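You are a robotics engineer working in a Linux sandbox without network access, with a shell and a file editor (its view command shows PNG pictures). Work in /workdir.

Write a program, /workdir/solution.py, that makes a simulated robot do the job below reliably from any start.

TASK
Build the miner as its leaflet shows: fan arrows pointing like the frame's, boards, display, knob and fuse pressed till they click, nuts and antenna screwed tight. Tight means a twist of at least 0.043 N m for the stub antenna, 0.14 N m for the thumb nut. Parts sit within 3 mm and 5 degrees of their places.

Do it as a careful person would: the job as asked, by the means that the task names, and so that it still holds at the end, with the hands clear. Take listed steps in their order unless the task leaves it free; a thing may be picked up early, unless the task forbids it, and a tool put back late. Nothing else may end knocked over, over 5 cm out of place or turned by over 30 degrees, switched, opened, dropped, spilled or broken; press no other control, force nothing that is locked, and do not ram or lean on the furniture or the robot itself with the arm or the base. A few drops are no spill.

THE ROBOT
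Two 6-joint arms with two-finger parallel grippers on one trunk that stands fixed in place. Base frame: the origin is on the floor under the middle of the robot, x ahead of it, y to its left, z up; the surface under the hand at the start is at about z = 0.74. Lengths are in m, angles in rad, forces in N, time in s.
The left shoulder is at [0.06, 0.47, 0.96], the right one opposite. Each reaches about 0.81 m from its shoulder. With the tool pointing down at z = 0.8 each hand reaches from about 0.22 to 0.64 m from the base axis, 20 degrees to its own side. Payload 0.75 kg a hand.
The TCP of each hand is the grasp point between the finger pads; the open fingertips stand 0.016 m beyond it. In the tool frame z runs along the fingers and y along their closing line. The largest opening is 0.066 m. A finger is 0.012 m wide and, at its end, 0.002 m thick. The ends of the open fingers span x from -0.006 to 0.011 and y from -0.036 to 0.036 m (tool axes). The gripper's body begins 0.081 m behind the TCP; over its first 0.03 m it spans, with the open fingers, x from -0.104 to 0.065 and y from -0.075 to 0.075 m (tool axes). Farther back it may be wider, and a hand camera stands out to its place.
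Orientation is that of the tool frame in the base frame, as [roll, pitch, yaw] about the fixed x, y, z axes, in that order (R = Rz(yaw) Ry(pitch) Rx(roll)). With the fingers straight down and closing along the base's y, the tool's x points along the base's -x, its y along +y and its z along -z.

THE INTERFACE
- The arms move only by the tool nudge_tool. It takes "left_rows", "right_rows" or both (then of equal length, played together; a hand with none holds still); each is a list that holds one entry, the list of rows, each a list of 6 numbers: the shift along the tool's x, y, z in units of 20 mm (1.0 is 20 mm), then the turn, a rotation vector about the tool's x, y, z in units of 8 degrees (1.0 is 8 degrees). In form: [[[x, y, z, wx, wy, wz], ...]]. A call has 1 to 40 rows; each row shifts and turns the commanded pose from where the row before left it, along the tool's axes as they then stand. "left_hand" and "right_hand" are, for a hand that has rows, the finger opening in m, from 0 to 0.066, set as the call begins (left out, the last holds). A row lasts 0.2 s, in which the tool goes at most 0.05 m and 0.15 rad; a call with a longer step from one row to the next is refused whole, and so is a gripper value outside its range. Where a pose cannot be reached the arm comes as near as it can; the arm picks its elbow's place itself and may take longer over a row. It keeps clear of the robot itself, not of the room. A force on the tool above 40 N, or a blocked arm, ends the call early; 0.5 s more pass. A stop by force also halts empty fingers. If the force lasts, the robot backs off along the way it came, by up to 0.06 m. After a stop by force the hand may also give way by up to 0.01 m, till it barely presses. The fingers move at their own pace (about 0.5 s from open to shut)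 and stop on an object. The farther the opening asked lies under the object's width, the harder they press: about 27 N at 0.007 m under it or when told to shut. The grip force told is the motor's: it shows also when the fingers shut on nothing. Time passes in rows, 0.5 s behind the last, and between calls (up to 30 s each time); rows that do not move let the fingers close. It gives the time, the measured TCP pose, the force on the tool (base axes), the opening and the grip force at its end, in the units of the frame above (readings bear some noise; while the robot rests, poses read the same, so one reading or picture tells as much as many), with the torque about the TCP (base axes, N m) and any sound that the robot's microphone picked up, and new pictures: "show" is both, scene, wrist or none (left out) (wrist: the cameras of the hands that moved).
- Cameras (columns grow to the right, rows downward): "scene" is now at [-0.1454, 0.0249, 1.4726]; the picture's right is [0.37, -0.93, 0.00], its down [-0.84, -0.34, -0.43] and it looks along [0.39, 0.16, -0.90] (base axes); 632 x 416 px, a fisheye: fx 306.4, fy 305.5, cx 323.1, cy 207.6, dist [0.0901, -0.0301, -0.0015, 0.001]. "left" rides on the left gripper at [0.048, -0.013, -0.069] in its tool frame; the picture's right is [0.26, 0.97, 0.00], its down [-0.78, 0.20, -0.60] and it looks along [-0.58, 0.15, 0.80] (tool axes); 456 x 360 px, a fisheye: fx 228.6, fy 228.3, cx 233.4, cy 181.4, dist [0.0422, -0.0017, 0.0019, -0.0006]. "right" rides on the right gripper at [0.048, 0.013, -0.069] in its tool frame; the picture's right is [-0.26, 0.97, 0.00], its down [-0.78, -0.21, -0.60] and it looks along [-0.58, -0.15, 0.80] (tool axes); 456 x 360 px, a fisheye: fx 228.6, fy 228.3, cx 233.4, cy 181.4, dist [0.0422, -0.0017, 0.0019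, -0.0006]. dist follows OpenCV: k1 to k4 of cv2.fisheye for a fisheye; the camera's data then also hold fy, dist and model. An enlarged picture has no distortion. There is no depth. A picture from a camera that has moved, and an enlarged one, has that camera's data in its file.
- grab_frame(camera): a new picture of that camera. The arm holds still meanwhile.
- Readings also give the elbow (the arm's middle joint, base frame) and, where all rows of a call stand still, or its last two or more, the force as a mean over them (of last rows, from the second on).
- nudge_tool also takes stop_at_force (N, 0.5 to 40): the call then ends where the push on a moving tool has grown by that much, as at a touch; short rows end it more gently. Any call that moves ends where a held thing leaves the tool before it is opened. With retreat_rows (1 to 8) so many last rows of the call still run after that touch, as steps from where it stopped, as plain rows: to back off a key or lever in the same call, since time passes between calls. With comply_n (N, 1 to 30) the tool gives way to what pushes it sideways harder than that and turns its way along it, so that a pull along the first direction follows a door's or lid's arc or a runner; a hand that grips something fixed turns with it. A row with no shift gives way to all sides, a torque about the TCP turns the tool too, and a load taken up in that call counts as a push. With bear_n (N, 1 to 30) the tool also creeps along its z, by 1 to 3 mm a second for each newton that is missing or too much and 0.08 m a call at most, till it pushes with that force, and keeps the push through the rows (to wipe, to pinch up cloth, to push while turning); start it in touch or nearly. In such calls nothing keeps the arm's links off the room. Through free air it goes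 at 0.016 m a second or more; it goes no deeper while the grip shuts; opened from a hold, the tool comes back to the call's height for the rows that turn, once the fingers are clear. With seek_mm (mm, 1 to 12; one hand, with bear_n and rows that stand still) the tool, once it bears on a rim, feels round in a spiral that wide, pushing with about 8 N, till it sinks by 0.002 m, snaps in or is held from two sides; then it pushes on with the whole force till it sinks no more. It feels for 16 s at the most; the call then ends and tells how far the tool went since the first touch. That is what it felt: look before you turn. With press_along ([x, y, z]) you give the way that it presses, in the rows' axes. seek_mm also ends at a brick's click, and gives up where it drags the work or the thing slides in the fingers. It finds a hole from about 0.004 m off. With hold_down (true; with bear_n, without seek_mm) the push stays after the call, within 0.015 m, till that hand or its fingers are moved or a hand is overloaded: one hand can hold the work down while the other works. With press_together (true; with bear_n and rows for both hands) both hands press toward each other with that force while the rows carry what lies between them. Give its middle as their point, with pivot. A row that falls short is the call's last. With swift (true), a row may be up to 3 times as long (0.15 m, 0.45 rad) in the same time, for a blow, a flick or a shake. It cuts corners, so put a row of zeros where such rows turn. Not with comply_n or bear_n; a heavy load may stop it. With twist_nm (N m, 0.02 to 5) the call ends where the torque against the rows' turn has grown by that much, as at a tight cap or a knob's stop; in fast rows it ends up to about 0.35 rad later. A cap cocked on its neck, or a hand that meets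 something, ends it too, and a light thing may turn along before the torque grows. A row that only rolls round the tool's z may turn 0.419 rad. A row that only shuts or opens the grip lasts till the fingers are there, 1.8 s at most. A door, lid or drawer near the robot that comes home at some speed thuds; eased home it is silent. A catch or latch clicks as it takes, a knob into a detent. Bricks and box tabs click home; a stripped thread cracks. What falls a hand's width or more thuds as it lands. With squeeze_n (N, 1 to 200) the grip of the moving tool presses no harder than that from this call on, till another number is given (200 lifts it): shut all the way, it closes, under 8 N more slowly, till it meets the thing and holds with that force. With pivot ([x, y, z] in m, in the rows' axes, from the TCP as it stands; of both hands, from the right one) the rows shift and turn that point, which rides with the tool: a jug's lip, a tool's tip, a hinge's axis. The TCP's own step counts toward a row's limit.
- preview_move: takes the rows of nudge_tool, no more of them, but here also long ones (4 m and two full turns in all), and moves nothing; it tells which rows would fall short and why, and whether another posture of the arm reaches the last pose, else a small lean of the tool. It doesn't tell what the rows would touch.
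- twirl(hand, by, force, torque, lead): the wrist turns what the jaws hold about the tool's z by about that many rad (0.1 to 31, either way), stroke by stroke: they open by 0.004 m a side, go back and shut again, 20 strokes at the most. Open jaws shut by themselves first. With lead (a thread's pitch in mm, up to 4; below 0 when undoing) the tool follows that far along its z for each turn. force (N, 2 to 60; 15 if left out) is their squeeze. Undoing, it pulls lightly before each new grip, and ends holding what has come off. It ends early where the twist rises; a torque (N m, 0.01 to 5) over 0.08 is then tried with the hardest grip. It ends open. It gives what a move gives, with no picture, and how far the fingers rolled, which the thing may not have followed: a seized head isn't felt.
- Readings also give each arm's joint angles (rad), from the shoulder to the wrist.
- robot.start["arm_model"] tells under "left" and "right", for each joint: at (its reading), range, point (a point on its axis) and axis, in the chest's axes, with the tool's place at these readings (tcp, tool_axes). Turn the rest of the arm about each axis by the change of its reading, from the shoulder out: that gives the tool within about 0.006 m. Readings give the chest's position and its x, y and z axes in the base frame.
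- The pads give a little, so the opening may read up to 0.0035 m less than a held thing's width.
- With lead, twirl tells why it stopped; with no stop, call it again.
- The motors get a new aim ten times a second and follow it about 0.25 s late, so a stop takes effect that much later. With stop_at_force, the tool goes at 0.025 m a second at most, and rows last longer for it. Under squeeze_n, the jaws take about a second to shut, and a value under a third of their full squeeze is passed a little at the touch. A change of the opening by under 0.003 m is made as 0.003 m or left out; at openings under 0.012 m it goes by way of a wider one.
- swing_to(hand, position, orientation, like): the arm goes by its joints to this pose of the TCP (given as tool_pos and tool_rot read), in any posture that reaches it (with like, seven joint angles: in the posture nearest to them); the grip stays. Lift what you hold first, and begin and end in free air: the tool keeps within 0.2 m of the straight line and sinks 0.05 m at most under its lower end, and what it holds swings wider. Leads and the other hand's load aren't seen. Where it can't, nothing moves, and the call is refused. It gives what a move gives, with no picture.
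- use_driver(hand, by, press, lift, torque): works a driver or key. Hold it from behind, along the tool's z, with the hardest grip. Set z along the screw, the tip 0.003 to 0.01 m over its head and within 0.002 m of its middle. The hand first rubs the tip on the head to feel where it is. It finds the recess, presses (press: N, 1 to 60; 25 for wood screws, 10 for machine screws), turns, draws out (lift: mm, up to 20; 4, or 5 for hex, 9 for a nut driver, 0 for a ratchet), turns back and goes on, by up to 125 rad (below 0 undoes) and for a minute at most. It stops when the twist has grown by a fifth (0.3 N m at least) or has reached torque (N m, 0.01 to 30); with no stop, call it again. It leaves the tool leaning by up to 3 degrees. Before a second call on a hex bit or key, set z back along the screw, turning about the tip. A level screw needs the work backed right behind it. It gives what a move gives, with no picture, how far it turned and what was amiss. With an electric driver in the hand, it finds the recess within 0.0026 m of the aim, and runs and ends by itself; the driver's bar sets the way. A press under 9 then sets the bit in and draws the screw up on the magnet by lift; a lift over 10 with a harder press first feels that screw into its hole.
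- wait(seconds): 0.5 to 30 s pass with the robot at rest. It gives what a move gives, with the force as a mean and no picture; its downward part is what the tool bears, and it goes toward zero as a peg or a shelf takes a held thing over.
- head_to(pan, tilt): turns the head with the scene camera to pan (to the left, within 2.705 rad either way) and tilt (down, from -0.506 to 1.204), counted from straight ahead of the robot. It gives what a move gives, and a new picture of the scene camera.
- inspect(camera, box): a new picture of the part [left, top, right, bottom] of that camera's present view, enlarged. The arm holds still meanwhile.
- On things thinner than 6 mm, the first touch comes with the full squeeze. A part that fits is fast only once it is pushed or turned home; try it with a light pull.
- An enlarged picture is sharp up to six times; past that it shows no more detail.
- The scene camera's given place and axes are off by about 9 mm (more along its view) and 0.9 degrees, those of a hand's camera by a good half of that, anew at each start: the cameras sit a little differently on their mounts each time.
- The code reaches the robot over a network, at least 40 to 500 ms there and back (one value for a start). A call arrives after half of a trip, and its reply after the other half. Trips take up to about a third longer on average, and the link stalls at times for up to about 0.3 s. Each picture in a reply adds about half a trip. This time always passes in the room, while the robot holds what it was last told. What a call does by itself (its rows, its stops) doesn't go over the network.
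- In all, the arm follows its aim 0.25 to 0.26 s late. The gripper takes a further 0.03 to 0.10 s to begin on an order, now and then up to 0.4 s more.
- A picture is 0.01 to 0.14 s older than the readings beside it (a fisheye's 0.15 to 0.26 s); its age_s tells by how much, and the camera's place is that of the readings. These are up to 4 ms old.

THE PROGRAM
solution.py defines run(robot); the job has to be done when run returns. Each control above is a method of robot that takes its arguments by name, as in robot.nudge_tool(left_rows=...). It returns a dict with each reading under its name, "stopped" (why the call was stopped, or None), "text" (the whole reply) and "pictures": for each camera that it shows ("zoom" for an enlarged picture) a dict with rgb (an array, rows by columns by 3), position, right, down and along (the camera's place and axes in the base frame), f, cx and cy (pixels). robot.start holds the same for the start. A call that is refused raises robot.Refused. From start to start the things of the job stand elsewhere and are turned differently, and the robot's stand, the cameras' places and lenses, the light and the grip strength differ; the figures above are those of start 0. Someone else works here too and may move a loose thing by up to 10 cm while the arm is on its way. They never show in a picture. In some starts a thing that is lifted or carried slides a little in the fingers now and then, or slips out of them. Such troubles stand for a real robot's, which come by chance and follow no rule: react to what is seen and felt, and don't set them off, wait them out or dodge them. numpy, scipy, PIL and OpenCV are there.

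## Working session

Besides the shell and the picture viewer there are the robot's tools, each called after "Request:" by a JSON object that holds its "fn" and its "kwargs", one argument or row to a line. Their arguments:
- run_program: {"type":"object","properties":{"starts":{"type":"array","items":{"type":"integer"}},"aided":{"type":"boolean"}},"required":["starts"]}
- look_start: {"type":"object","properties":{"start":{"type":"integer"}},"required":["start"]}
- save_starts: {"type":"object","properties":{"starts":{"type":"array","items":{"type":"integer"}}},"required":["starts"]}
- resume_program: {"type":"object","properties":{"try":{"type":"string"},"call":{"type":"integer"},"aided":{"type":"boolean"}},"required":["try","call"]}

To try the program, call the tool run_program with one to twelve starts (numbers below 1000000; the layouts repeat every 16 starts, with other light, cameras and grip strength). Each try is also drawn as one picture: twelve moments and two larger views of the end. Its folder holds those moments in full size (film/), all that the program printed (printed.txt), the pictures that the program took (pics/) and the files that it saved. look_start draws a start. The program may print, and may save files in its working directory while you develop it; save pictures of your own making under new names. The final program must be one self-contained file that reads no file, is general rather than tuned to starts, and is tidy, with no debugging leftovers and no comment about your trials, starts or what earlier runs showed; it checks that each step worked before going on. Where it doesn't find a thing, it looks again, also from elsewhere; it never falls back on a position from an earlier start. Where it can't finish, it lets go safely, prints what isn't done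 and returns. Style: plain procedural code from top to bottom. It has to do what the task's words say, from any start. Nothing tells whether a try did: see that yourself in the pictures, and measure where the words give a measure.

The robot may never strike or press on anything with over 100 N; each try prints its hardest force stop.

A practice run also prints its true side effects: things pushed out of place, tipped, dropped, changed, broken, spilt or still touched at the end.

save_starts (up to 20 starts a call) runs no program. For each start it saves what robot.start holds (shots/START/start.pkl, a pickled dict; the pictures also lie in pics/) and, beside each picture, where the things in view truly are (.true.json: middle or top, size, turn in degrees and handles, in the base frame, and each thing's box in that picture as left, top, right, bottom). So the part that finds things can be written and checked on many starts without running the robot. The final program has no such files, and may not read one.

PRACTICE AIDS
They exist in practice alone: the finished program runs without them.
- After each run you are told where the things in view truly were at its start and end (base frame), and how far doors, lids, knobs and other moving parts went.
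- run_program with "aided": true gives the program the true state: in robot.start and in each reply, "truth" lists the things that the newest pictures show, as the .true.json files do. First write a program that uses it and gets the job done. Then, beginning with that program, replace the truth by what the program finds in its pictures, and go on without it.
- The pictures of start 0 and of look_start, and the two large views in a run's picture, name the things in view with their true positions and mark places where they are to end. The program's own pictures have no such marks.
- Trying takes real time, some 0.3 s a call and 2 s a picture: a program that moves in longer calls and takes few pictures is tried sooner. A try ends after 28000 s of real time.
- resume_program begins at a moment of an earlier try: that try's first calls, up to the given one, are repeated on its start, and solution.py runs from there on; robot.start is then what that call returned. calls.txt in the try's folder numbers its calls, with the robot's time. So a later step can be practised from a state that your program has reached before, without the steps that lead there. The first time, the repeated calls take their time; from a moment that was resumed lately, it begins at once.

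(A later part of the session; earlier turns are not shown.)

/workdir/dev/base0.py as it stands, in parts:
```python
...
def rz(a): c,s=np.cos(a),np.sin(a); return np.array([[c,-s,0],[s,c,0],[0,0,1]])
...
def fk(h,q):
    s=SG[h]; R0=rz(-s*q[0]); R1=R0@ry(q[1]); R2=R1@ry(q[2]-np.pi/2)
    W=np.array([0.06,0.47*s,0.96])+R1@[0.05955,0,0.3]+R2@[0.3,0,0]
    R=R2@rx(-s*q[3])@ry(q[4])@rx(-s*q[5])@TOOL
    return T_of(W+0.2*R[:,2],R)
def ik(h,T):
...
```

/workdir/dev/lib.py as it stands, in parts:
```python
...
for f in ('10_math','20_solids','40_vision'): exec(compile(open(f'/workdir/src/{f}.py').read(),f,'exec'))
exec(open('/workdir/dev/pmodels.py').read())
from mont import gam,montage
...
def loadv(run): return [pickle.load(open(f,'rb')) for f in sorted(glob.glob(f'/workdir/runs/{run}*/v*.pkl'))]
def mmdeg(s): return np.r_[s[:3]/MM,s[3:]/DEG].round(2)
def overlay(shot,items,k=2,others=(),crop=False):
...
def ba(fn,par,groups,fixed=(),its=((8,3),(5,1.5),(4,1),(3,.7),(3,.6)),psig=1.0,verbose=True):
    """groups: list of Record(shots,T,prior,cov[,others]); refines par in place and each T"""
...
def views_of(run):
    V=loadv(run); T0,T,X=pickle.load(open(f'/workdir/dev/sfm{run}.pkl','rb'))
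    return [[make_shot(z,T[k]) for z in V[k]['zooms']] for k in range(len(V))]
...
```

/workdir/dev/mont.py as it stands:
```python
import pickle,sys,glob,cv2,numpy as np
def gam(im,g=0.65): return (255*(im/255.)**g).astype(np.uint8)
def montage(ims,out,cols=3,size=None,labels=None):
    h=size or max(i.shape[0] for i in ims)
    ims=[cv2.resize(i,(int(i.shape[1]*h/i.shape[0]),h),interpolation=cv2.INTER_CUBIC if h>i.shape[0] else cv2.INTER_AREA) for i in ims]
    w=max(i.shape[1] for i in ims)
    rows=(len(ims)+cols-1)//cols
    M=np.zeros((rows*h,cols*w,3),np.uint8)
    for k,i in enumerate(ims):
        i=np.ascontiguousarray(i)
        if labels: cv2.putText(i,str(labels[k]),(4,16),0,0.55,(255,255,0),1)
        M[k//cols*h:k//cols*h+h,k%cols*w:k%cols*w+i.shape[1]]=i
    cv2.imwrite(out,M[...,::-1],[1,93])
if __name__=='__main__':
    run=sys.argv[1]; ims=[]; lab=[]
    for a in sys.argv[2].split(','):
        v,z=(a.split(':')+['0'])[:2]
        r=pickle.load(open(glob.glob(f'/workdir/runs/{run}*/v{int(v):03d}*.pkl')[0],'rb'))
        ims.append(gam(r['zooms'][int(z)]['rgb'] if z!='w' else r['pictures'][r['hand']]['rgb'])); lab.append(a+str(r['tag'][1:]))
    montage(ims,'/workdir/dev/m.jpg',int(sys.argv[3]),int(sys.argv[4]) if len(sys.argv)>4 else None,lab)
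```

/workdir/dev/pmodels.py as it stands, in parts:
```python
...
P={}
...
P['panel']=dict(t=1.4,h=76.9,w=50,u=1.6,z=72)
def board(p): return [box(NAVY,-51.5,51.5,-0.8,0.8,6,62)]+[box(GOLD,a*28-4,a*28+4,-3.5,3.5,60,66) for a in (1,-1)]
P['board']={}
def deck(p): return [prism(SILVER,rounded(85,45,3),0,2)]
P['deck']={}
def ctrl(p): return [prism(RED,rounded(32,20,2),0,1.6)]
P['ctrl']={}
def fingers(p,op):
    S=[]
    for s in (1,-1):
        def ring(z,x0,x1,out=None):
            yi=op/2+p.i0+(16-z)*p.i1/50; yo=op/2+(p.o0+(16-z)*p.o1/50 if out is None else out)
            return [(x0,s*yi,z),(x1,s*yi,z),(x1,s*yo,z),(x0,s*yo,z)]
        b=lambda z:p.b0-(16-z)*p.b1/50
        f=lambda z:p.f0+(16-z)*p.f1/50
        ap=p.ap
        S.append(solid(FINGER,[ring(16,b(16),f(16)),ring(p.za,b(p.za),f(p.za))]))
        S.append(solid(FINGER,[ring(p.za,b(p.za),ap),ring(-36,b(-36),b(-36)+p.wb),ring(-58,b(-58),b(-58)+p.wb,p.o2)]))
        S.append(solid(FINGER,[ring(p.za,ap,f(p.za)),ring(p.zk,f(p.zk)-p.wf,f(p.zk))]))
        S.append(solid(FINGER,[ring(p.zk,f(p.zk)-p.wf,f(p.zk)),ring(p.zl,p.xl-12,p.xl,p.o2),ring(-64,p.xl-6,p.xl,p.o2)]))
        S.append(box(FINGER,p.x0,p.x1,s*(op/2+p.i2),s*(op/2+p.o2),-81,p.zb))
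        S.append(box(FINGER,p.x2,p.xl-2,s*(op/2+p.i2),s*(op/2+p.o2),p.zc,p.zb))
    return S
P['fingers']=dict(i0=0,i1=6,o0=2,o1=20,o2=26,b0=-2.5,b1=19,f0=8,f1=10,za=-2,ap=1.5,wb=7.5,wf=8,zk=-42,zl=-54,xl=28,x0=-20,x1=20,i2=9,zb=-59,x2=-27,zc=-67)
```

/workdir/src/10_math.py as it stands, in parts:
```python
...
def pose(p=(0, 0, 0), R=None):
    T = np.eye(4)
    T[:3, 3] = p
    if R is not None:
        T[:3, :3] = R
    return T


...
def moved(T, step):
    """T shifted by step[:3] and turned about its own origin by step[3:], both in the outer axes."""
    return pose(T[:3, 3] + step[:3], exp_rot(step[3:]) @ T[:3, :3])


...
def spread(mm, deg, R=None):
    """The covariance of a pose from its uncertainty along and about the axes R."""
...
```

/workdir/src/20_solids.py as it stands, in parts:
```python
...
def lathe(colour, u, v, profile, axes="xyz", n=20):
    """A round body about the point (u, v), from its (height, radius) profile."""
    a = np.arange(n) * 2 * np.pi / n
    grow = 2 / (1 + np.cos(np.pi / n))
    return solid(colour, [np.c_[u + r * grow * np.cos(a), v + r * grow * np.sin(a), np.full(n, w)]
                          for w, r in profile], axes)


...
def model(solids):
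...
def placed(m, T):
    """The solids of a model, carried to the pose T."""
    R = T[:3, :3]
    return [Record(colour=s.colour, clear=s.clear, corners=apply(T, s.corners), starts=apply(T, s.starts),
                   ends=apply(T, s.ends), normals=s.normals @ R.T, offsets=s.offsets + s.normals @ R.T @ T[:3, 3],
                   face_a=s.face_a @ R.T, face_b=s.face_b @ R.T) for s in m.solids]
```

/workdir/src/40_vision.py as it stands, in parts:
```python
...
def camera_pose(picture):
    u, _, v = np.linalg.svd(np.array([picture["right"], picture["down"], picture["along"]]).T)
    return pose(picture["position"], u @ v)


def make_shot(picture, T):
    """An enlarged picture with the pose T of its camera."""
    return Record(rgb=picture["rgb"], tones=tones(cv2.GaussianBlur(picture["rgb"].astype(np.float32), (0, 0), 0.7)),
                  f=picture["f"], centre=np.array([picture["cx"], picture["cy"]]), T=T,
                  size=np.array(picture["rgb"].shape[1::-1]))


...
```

View /workdir/dev/m.jpg

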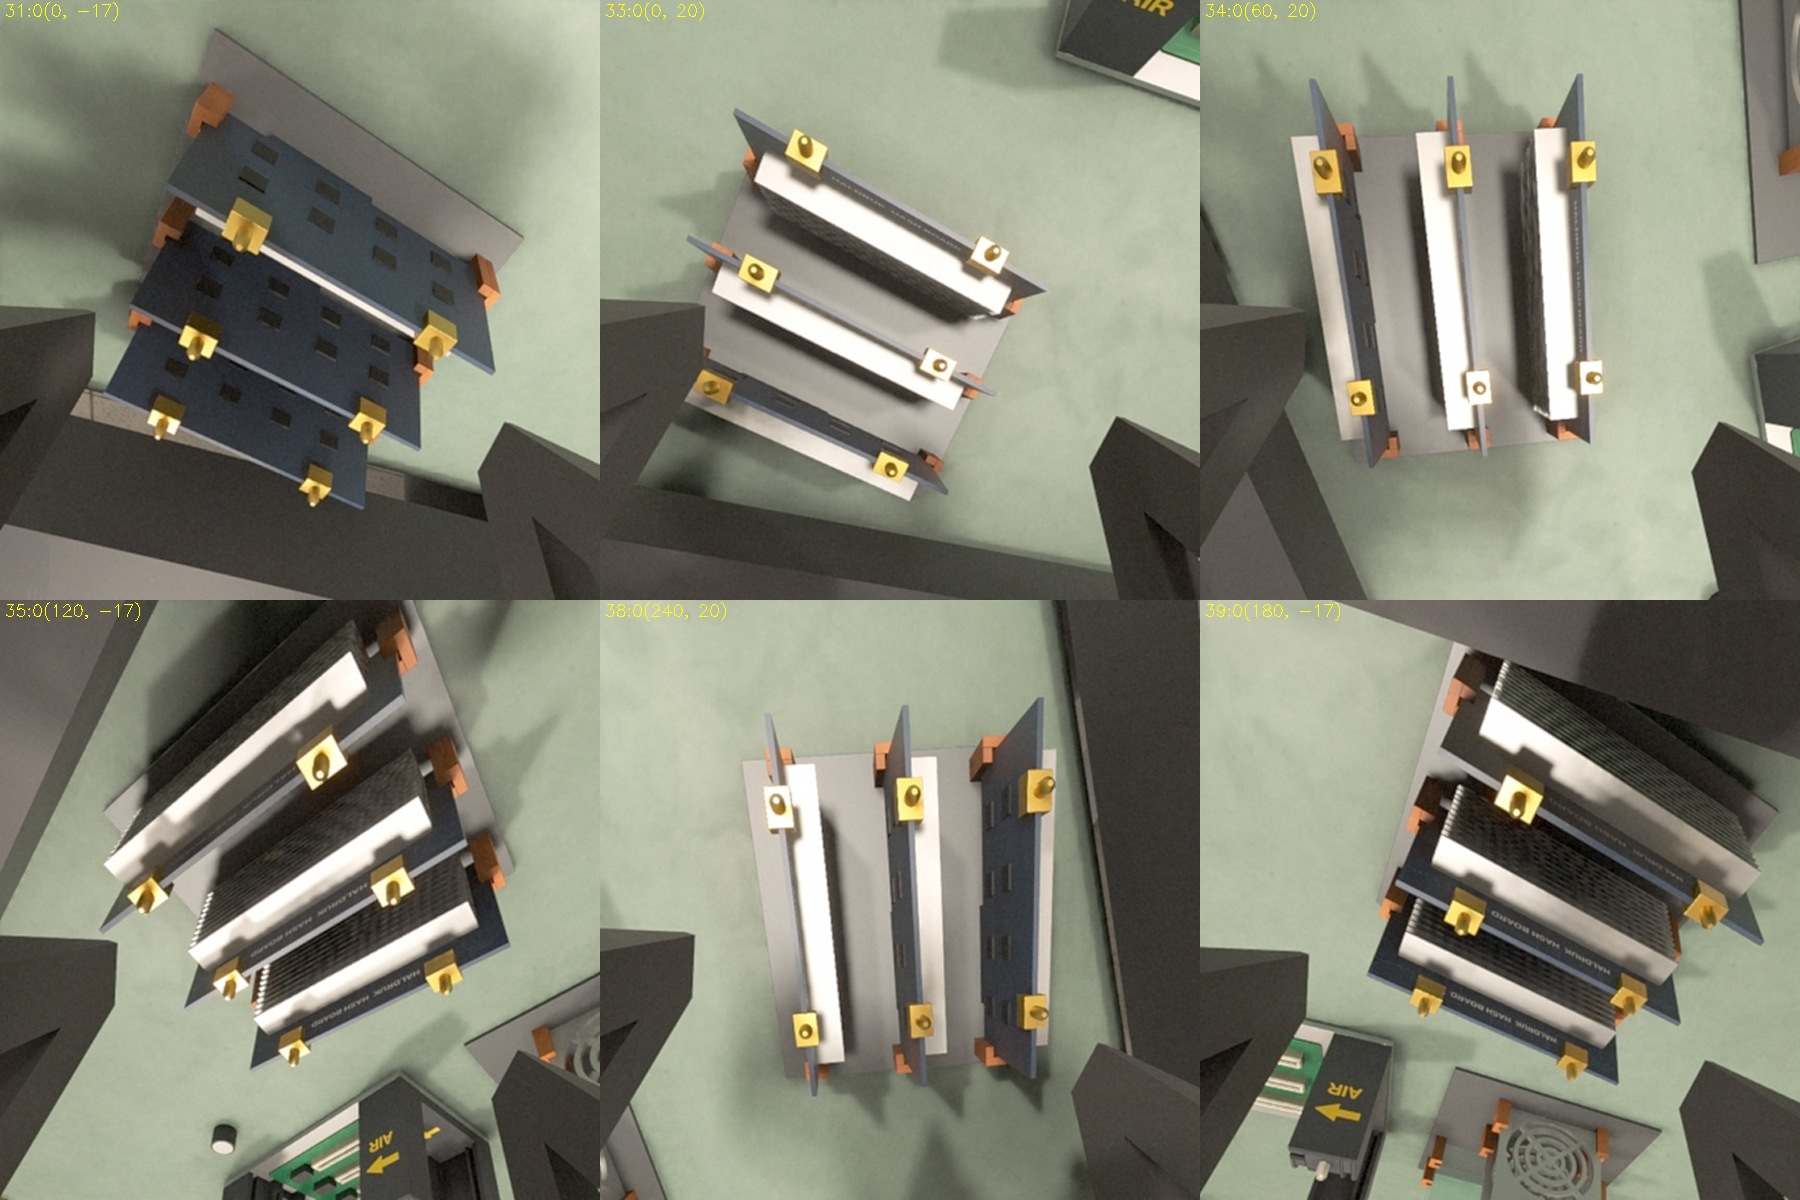

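```bash
cd /workdir/dev && python3 - <<'EOF'
s=open('pmodels.py').read()
a=s.index('def board(p)'); b=s.index('def deck(p)')
s=s[:a]+'''def board(p):
    S=[box(NAVY,-51.5,51.5,-p.t,p.t,p.z0,p.z1),box(NAVY,p.ta,p.tb,-p.t,p.t,0,p.z0),box(SILVER,-p.hx,p.hx,-p.hy,-p.t,p.h0,p.h1)]
    for a in (1,-1):
        S+=[box(GOLD,a*p.xt-p.tw,a*p.xt+p.tw,-p.tt,p.tt,p.t0,p.t1),lathe(GOLD,a*p.xt,0,[(p.t1,p.r),(72-p.b,p.r),(72,p.r2)])]
        S+=[box(DARK,a*x-p.cw,a*x+p.cw,p.t,p.ct,z-p.cw,z+p.cw) for x in (p.c0,p.c1) for z in (p.c2,p.c3)]
    return S
P['board']=dict(t=0.8,z0=7,z1=62,ta=-33,tb=5,hx=42,hy=10.5,h0=12,h1=49,xt=30,tw=5,tt=3.5,t0=56,t1=64,r=2,b=1.5,r2=1.1,cw=4,ct=1.8,c0=11.5,c1=34.5,c2=22,c3=38)
'''+s[b:]
open('pmodels.py','w').write(s)
EOF
cat >> lib.py <<'EOF'
def savepar(n,par): pickle.dump(par,open(f'/workdir/dev/par_{n}.pkl','wb'))
def getpar(n):
    import os
    f=f'/workdir/dev/par_{n}.pkl'
    return {**P[n],**pickle.load(open(f,'rb'))} if os.path.exists(f) else dict(P[n])
def M(n,*a): return model(globals()[n](Record(**getpar(n)),*a))
def finger_veils(run):
    V=loadv(run); T0,T,X=pickle.load(open(f'/workdir/dev/sfm{run}.pkl','rb')); import base0 as B; fm=M('fingers',66)
    off={'left':at(10.7,-1.9,-2.6),'right':at(-.7,1.6,5.8)}
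    return [(fm,T[k]@inv(T0[k])@B.pose(v,v['hand'])@off[v['hand']]) for k,v in enumerate(V)]
EOF
cat > fit_board.py <<'EOF'
from lib import *
S=views_of('008'); W=pickle.load(open('gauge008.pkl','rb')); FV=finger_veils('008')
par=dict(P['board']); m=model(board(Record(**par)))
Ts=[W@pose((x+0.0035,y-0.001,0.7445),rz(-103*DEG)) for x,y in ((.213,.251),(.248,.243),(.283,.235))]
G=[]
for k in range(31,42):
    f=fit(model(sum([placed(m,inv(Ts[1])@T) for T in Ts],[])),Ts[1],spread(8,3),S[k][:1],15,veils=[FV[k]]); D=f.T@inv(Ts[1])
    fs=[fit(m,D@T,spread(3,2),S[k][:1],4,[(m,D@U) for U in Ts if U is not T],[FV[k]]) for T in Ts]
    print(k,mmdeg(gap(Ts[1],fs[1].T)),[round(f.score,2) for f in fs])
    for f in fs: G.append(Record(shots=S[k],T=f.T,prior=f.T,cov=spread(3,2),others=[(m,g.T) for g in fs if g is not f]+[FV[k]],k=k))
m=ba(board,par,G,its=((10,4),(8,3),(5,1.5),(4,1),(3,.7),(3,.6)),psig=2); savepar('board',par)
montage([overlay(S[k][0],[(m,g.T) for g in G if g.k==k],2,crop=True) for k in (31,35,39)],'m.jpg',3,640)
EOF
python3 fit_board.py
```

```text
31 [ 8.18  0.02  1.98 -1.37 -4.49 -0.29] [np.float64(0.47), np.float64(0.47), np.float64(0.54)]
32 [ 0.85 -1.65  2.6  -1.67 -3.18  0.27] [np.float64(0.5), np.float64(0.6), np.float64(0.67)]
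33 [ 6.    3.45 -4.73  0.49 -5.6  -0.48] [np.float64(0.67), np.float64(0.52), np.float64(0.42)]
34 [ 0.69  4.83  2.02  2.25 -4.28 -1.76] [np.float64(0.68), np.float64(0.49), np.float64(0.58)]
35 [-2.23 -0.61 -1.64  0.22 -0.27  0.74] [np.float64(0.53), np.float64(0.4), np.float64(0.55)]
36 [ 3.41 -1.42  1.56 -1.06 -2.76  0.23] [np.float64(0.58), np.float64(0.7), np.float64(0.5)]
37 [ 2.34 -0.99  2.58 -0.53 -2.69  0.25] [np.float64(0.55), np.float64(0.68), np.float64(0.63)]
38 [ -1.89 -12.45   6.    -1.12  -3.45  -0.12] [np.float64(0.6), np.float64(0.7), np.float64(0.6)]
39 [-7.48 -2.18  1.44  0.12  2.53  0.71] [np.float64(0.45), np.float64(0.48), np.float64(0.54)]
40 [ 3.51 -3.4  -0.62 -0.83 -2.77  0.94] [np.float64(0.54), np.float64(0.59), np.float64(0.52)]
41 [ 3.17 -3.26  1.05 -1.05 -2.91  0.26] [np.float64(0.65), np.float64(0.62), np.float64(0.45)]
t=0.86, z0=4.48?, z1=63.35, ta=-33.00?, tb=5.05?, hx=44.25, hy=10.93, h0=2.48?, h1=47.61, xt=30.09, tw=5.04, tt=3.51, t0=56.60, t1=64.32, r=1.88, b=1.90?, r2=0.72, cw=3.95, ct=1.79, c0=11.00, c1=32.96, c2=17.11?, c3=37.43?
```

View /workdir/dev/m.jpg

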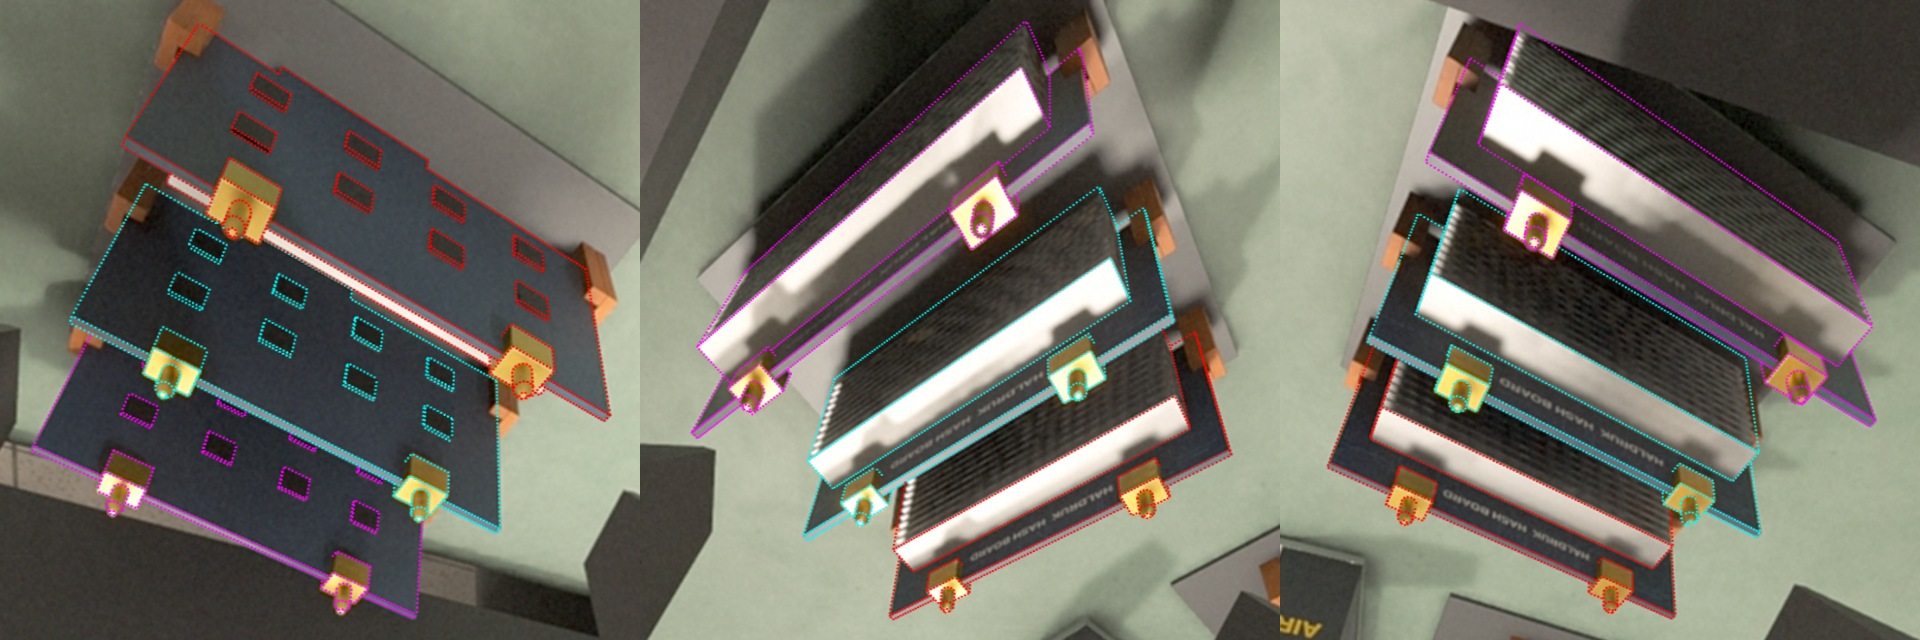

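```bash
cd /workdir/dev && python3 - <<'EOF'
s=open('pmodels.py').read()
s=s.replace("""            yi=op/2+p.i0+(16-z)*p.i1/50; yo=op/2+(p.o0+(16-z)*p.o1/50 if out is None else out)
            return [(x0,s*yi,z),(x1,s*yi,z),(x1,s*yo,z),(x0,s*yo,z)]""","""            yi=op/2+p.i0+(16-z)*p.i1/50; yo=op/2+(p.o0+(16-z)*p.o1/50 if out is None else out)
            return [(x0,s*yi,z),(x1,s*yi,z),(x1,s*yo,z),(x0,s*yo,z)]""").replace("ring(16,b(16),f(16))","ring(p.tip,b(p.tip),f(p.tip))").replace("P['fingers']=dict(","P['fingers']=dict(tip=15,").replace("-81,p.zb","p.ze,p.zb").replace("zc=-67)","zc=-67,ze=-81)")
open('pmodels.py','w').write(s)
EOF
cat > fing3.py <<'EOF'
from lib import *
import base0 as B
from scipy.optimize import least_squares
D0=pickle.load(open('cal011.pkl','rb')); F=pose((0.415,0.1,0.74),rz(-90*DEG)); Mt={}
for h in ('left','right'):
    D=[d for d in D0 if d.h==h]
    Cn=[inv(B.fk(h,d.q))@d.cam for d in D]; Cm=pose(np.mean([c[:3,3] for c in Cn],0),Rotation.from_matrix([c[:3,:3] for c in Cn]).mean().as_matrix())
    Cn=[inv(d.tool)@d.cam for d in D]; Ct=pose(np.mean([c[:3,3] for c in Cn],0),Rotation.from_matrix([c[:3,:3] for c in Cn]).mean().as_matrix()); print(Ct[:3,3]*1000,Rotation.from_matrix(Ct[:3,:3]).as_rotvec().round(4),mmdeg(gap(Cm,Ct)))
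    Cm=Ct
    for d in D: d.qq=B.ik(h,d.cam@inv(Cm))
    def res(x,show=False):
        W=moved(F,x[:6]); M=moved(Cm,x[6:12]); out=[]
        for d in D:
            g=gap(W,B.fk(h,d.qq+x[12:18])@M@inv(d.cam)@d.F); out.append(np.r_[g[:3]/MM,g[3:]/DEG*4]*(1 if show or d.tag=='big' else 0.3))
        return np.array(out) if show else np.r_[np.ravel(out)/.2,x[:6]/.05,x[6:9]/0.01,x[9:12]/0.01,x[12:18]/0.05]
    s=least_squares(res,np.zeros(18)); print(h,(res(s.x,True).std(0)/[1,1,1,4,4,4]).round(2),mmdeg(s.x[:6]),mmdeg(s.x[6:12]),s.x[12:]/DEG)
    sd=np.sqrt(np.diag(np.linalg.inv(s.jac.T@s.jac))); print('  sd',mmdeg(sd[:6]),mmdeg(sd[6:12]),sd[12:]/DEG)
    Mt[h]=moved(Cm,s.x[6:12])
V=loadv('010'); par=getpar('fingers'); par['b0']+=2; par['f0']+=2; par['ap']+=2; par['xl']+=2; par['x0']+=2;par['x1']+=2; G=[]
def sh(z,T,op):
    s=make_shot(z,T); s.extra=(op,); return s
for k in range(9):
    v=V[k]; op=v['left_opening']*1000; T=B.pose(v,'left'); z=v['zooms'][0]; s=sh(z,camera_pose(z),op); m=model(fingers(Record(**par),op))
    f=fit(m,T@at(0,0,18),spread(8,3),[s],14)
    G.append(Record(shots=[s],T=f.T,prior=f.T,cov=spread(5,2)))
for h,ks in (('left',range(9,13)),('right',range(14,18))):
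    S=[sh(V[k]['zooms'][0],Mt[h],V[k][h+'_opening']*1000) for k in ks]
    G.append(Record(shots=S,T=np.eye(4),prior=np.eye(4),cov=spread(.03,np.array([.01,.01,1]))))
ba(fingers,par,G,its=((16,7),(12,5),(8,3),(8,3),(5,1.5),(4,1),(3,.7)),psig=2)
for g in G[-2:]: print(mmdeg(gap(np.eye(4),g.T)))
savepar('fingers',par)
montage([overlay(s,[(model(fingers(Record(**par),*s.extra)),g.T)],1.3) for g,s in [(G[4],G[4].shots[0]),(G[9],G[9].shots[1]),(G[10],G[10].shots[2])]],'m.jpg',3,560)
EOF
python3 fing3.py
```

```text
[ 47.8918 -12.643  -69.864 ] [-0.544  -0.4189  1.265 ] [ 0.06  0.05  0.22 -0.    0.04  0.04]
left [0.14 0.15 0.21 0.05 0.03 0.03] [10.75  4.6   6.99 -0.33 -0.52  0.24] [-8.9   1.89  1.81 -0.23  0.06 -0.08] [ 0.5637 -0.0883 -0.9497 -3.1397 -0.88    2.0533]
  sd [11.69 11.71  0.39  0.03  0.03  1.83] [0.12 0.39 0.17 0.01 0.01 0.56] [1.8336 0.0484 0.03   0.012  0.0258 0.5617]
[ 48.0903  12.7571 -68.9011] [-0.4486 -0.5831  1.7596] [-0.04  0.01  0.19 -0.    0.02 -0.04]
right [0.18 0.22 0.23 0.03 0.04 0.02] [-3.81 -0.63  1.1   0.12 -0.22 -0.15] [ 3.92 -1.82 -5.01 -0.24 -0.47  0.14] [ 0.0418 -0.3953  0.3219 -0.4207  0.9672  3.2835]
  sd [17.68 10.91  0.73  0.05  0.03  1.78] [0.13 0.52 0.22 0.01 0.01 0.56] [1.7792 0.081  0.0455 0.0135 0.0276 0.5616]
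tip=14.80, i0=-0.16, i1=5.30, o0=0.94, o1=21.85, o2=26.69, b0=-0.65, b1=18.75, f0=8.77, f1=10.33, za=-4.15, ap=2.61, wb=7.79, wf=10.50, zk=-37.87, zl=-48.60, xl=28.23, x0=-18.74, x1=20.42, i2=7.91, zb=-58.44, x2=-18.72, zc=-65.18, ze=-79.72
[-0.19  0.01 -0.07  0.01  0.01  0.42]
[ 0.19  0.02  0.07 -0.01 -0.01 -0.03]
```

View /workdir/dev/m.jpg

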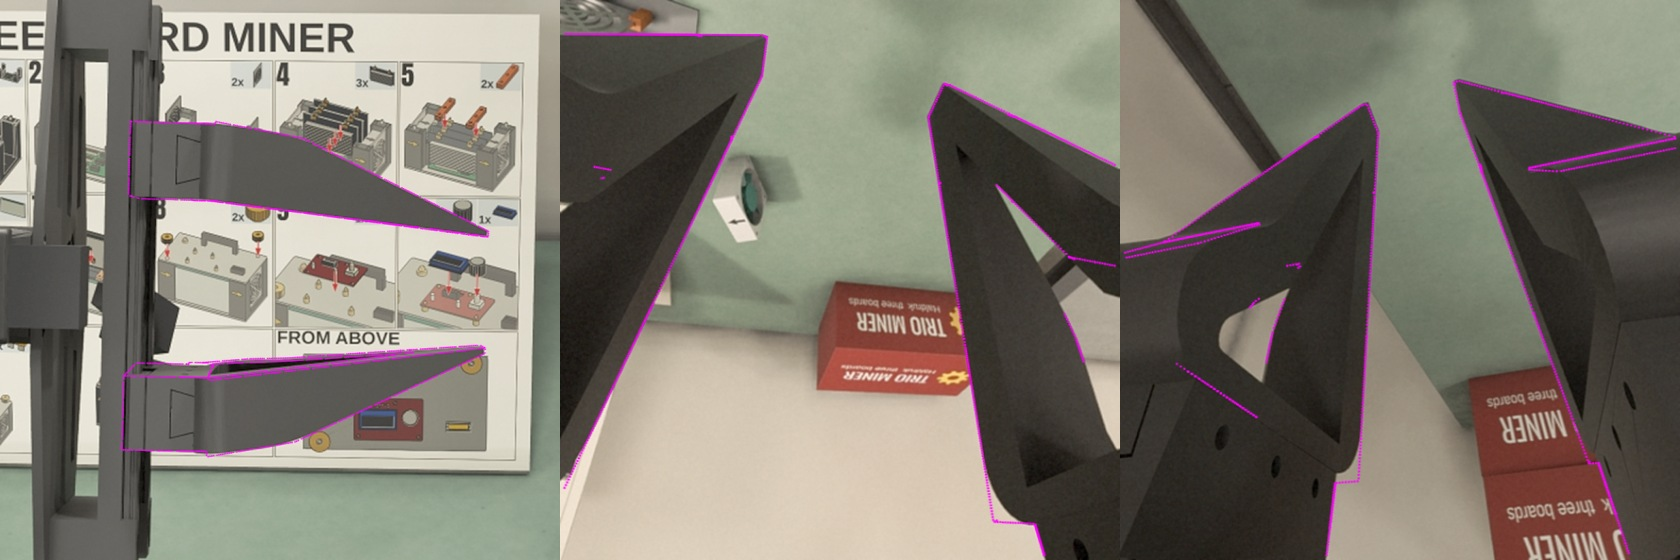

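```bash
cd /workdir && ls . src dev runs && wc -l src/*.py dev/*.py
```

```text
.:
dev
pics
runs
shots
solution.py
src
start0

dev:
base0.py
cal011.pkl
cal1.py
cal2.py
calset.py
errmodel.py
fing1.py
fing2.py
fing3.py
fit_board.py
fit_frame.py
gauge008.pkl
lib.py
m.jpg
mont.py
par_board.pkl
par_fingers.pkl
par_frame.pkl
par_frame2.pkl
pmodels.py
rect.py
sfm.py
sfm008.pkl
sfm009.log
sfm009.pkl
survey.py
top0.png
top1.png
top10.png
top11.png
top12.png
top13.png
top14.png
top15.png
top2.png
top3.png
top4.png
top5.png
top6.png
top7.png
top8.png
top9.png
tops0.jpg
tops1.jpg
tops2.jpg
tops3.jpg
truth.pkl

runs:
002_start1
003_start0
004_start0
005_start0
006_start0
006_start1
006_start2
006_start3
006_start4
006_start5
006_start6
006_start7
007_start10
007_start11
007_start12
007_start13
007_start14
007_start15
007_start8
007_start9
008_start0
009_start0
010_start0
011_start0
012_start0
013_start0
014_start0
015_start0
016_start0
017_start0

src:
10_math.py
20_solids.py
40_vision.py
  103 src/10_math.py
   87 src/20_solids.py
  205 src/40_vision.py
   95 dev/base0.py
   15 dev/cal1.py
   31 dev/cal2.py
   23 dev/calset.py
   24 dev/errmodel.py
    7 dev/fing1.py
   17 dev/fing2.py
   32 dev/fing3.py
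   12 dev/fit_board.py
   12 dev/fit_frame.py
   91 dev/lib.py
   20 dev/mont.py
   65 dev/pmodels.py
   19 dev/rect.py
   86 dev/sfm.py
   28 dev/survey.py
  972 total
```

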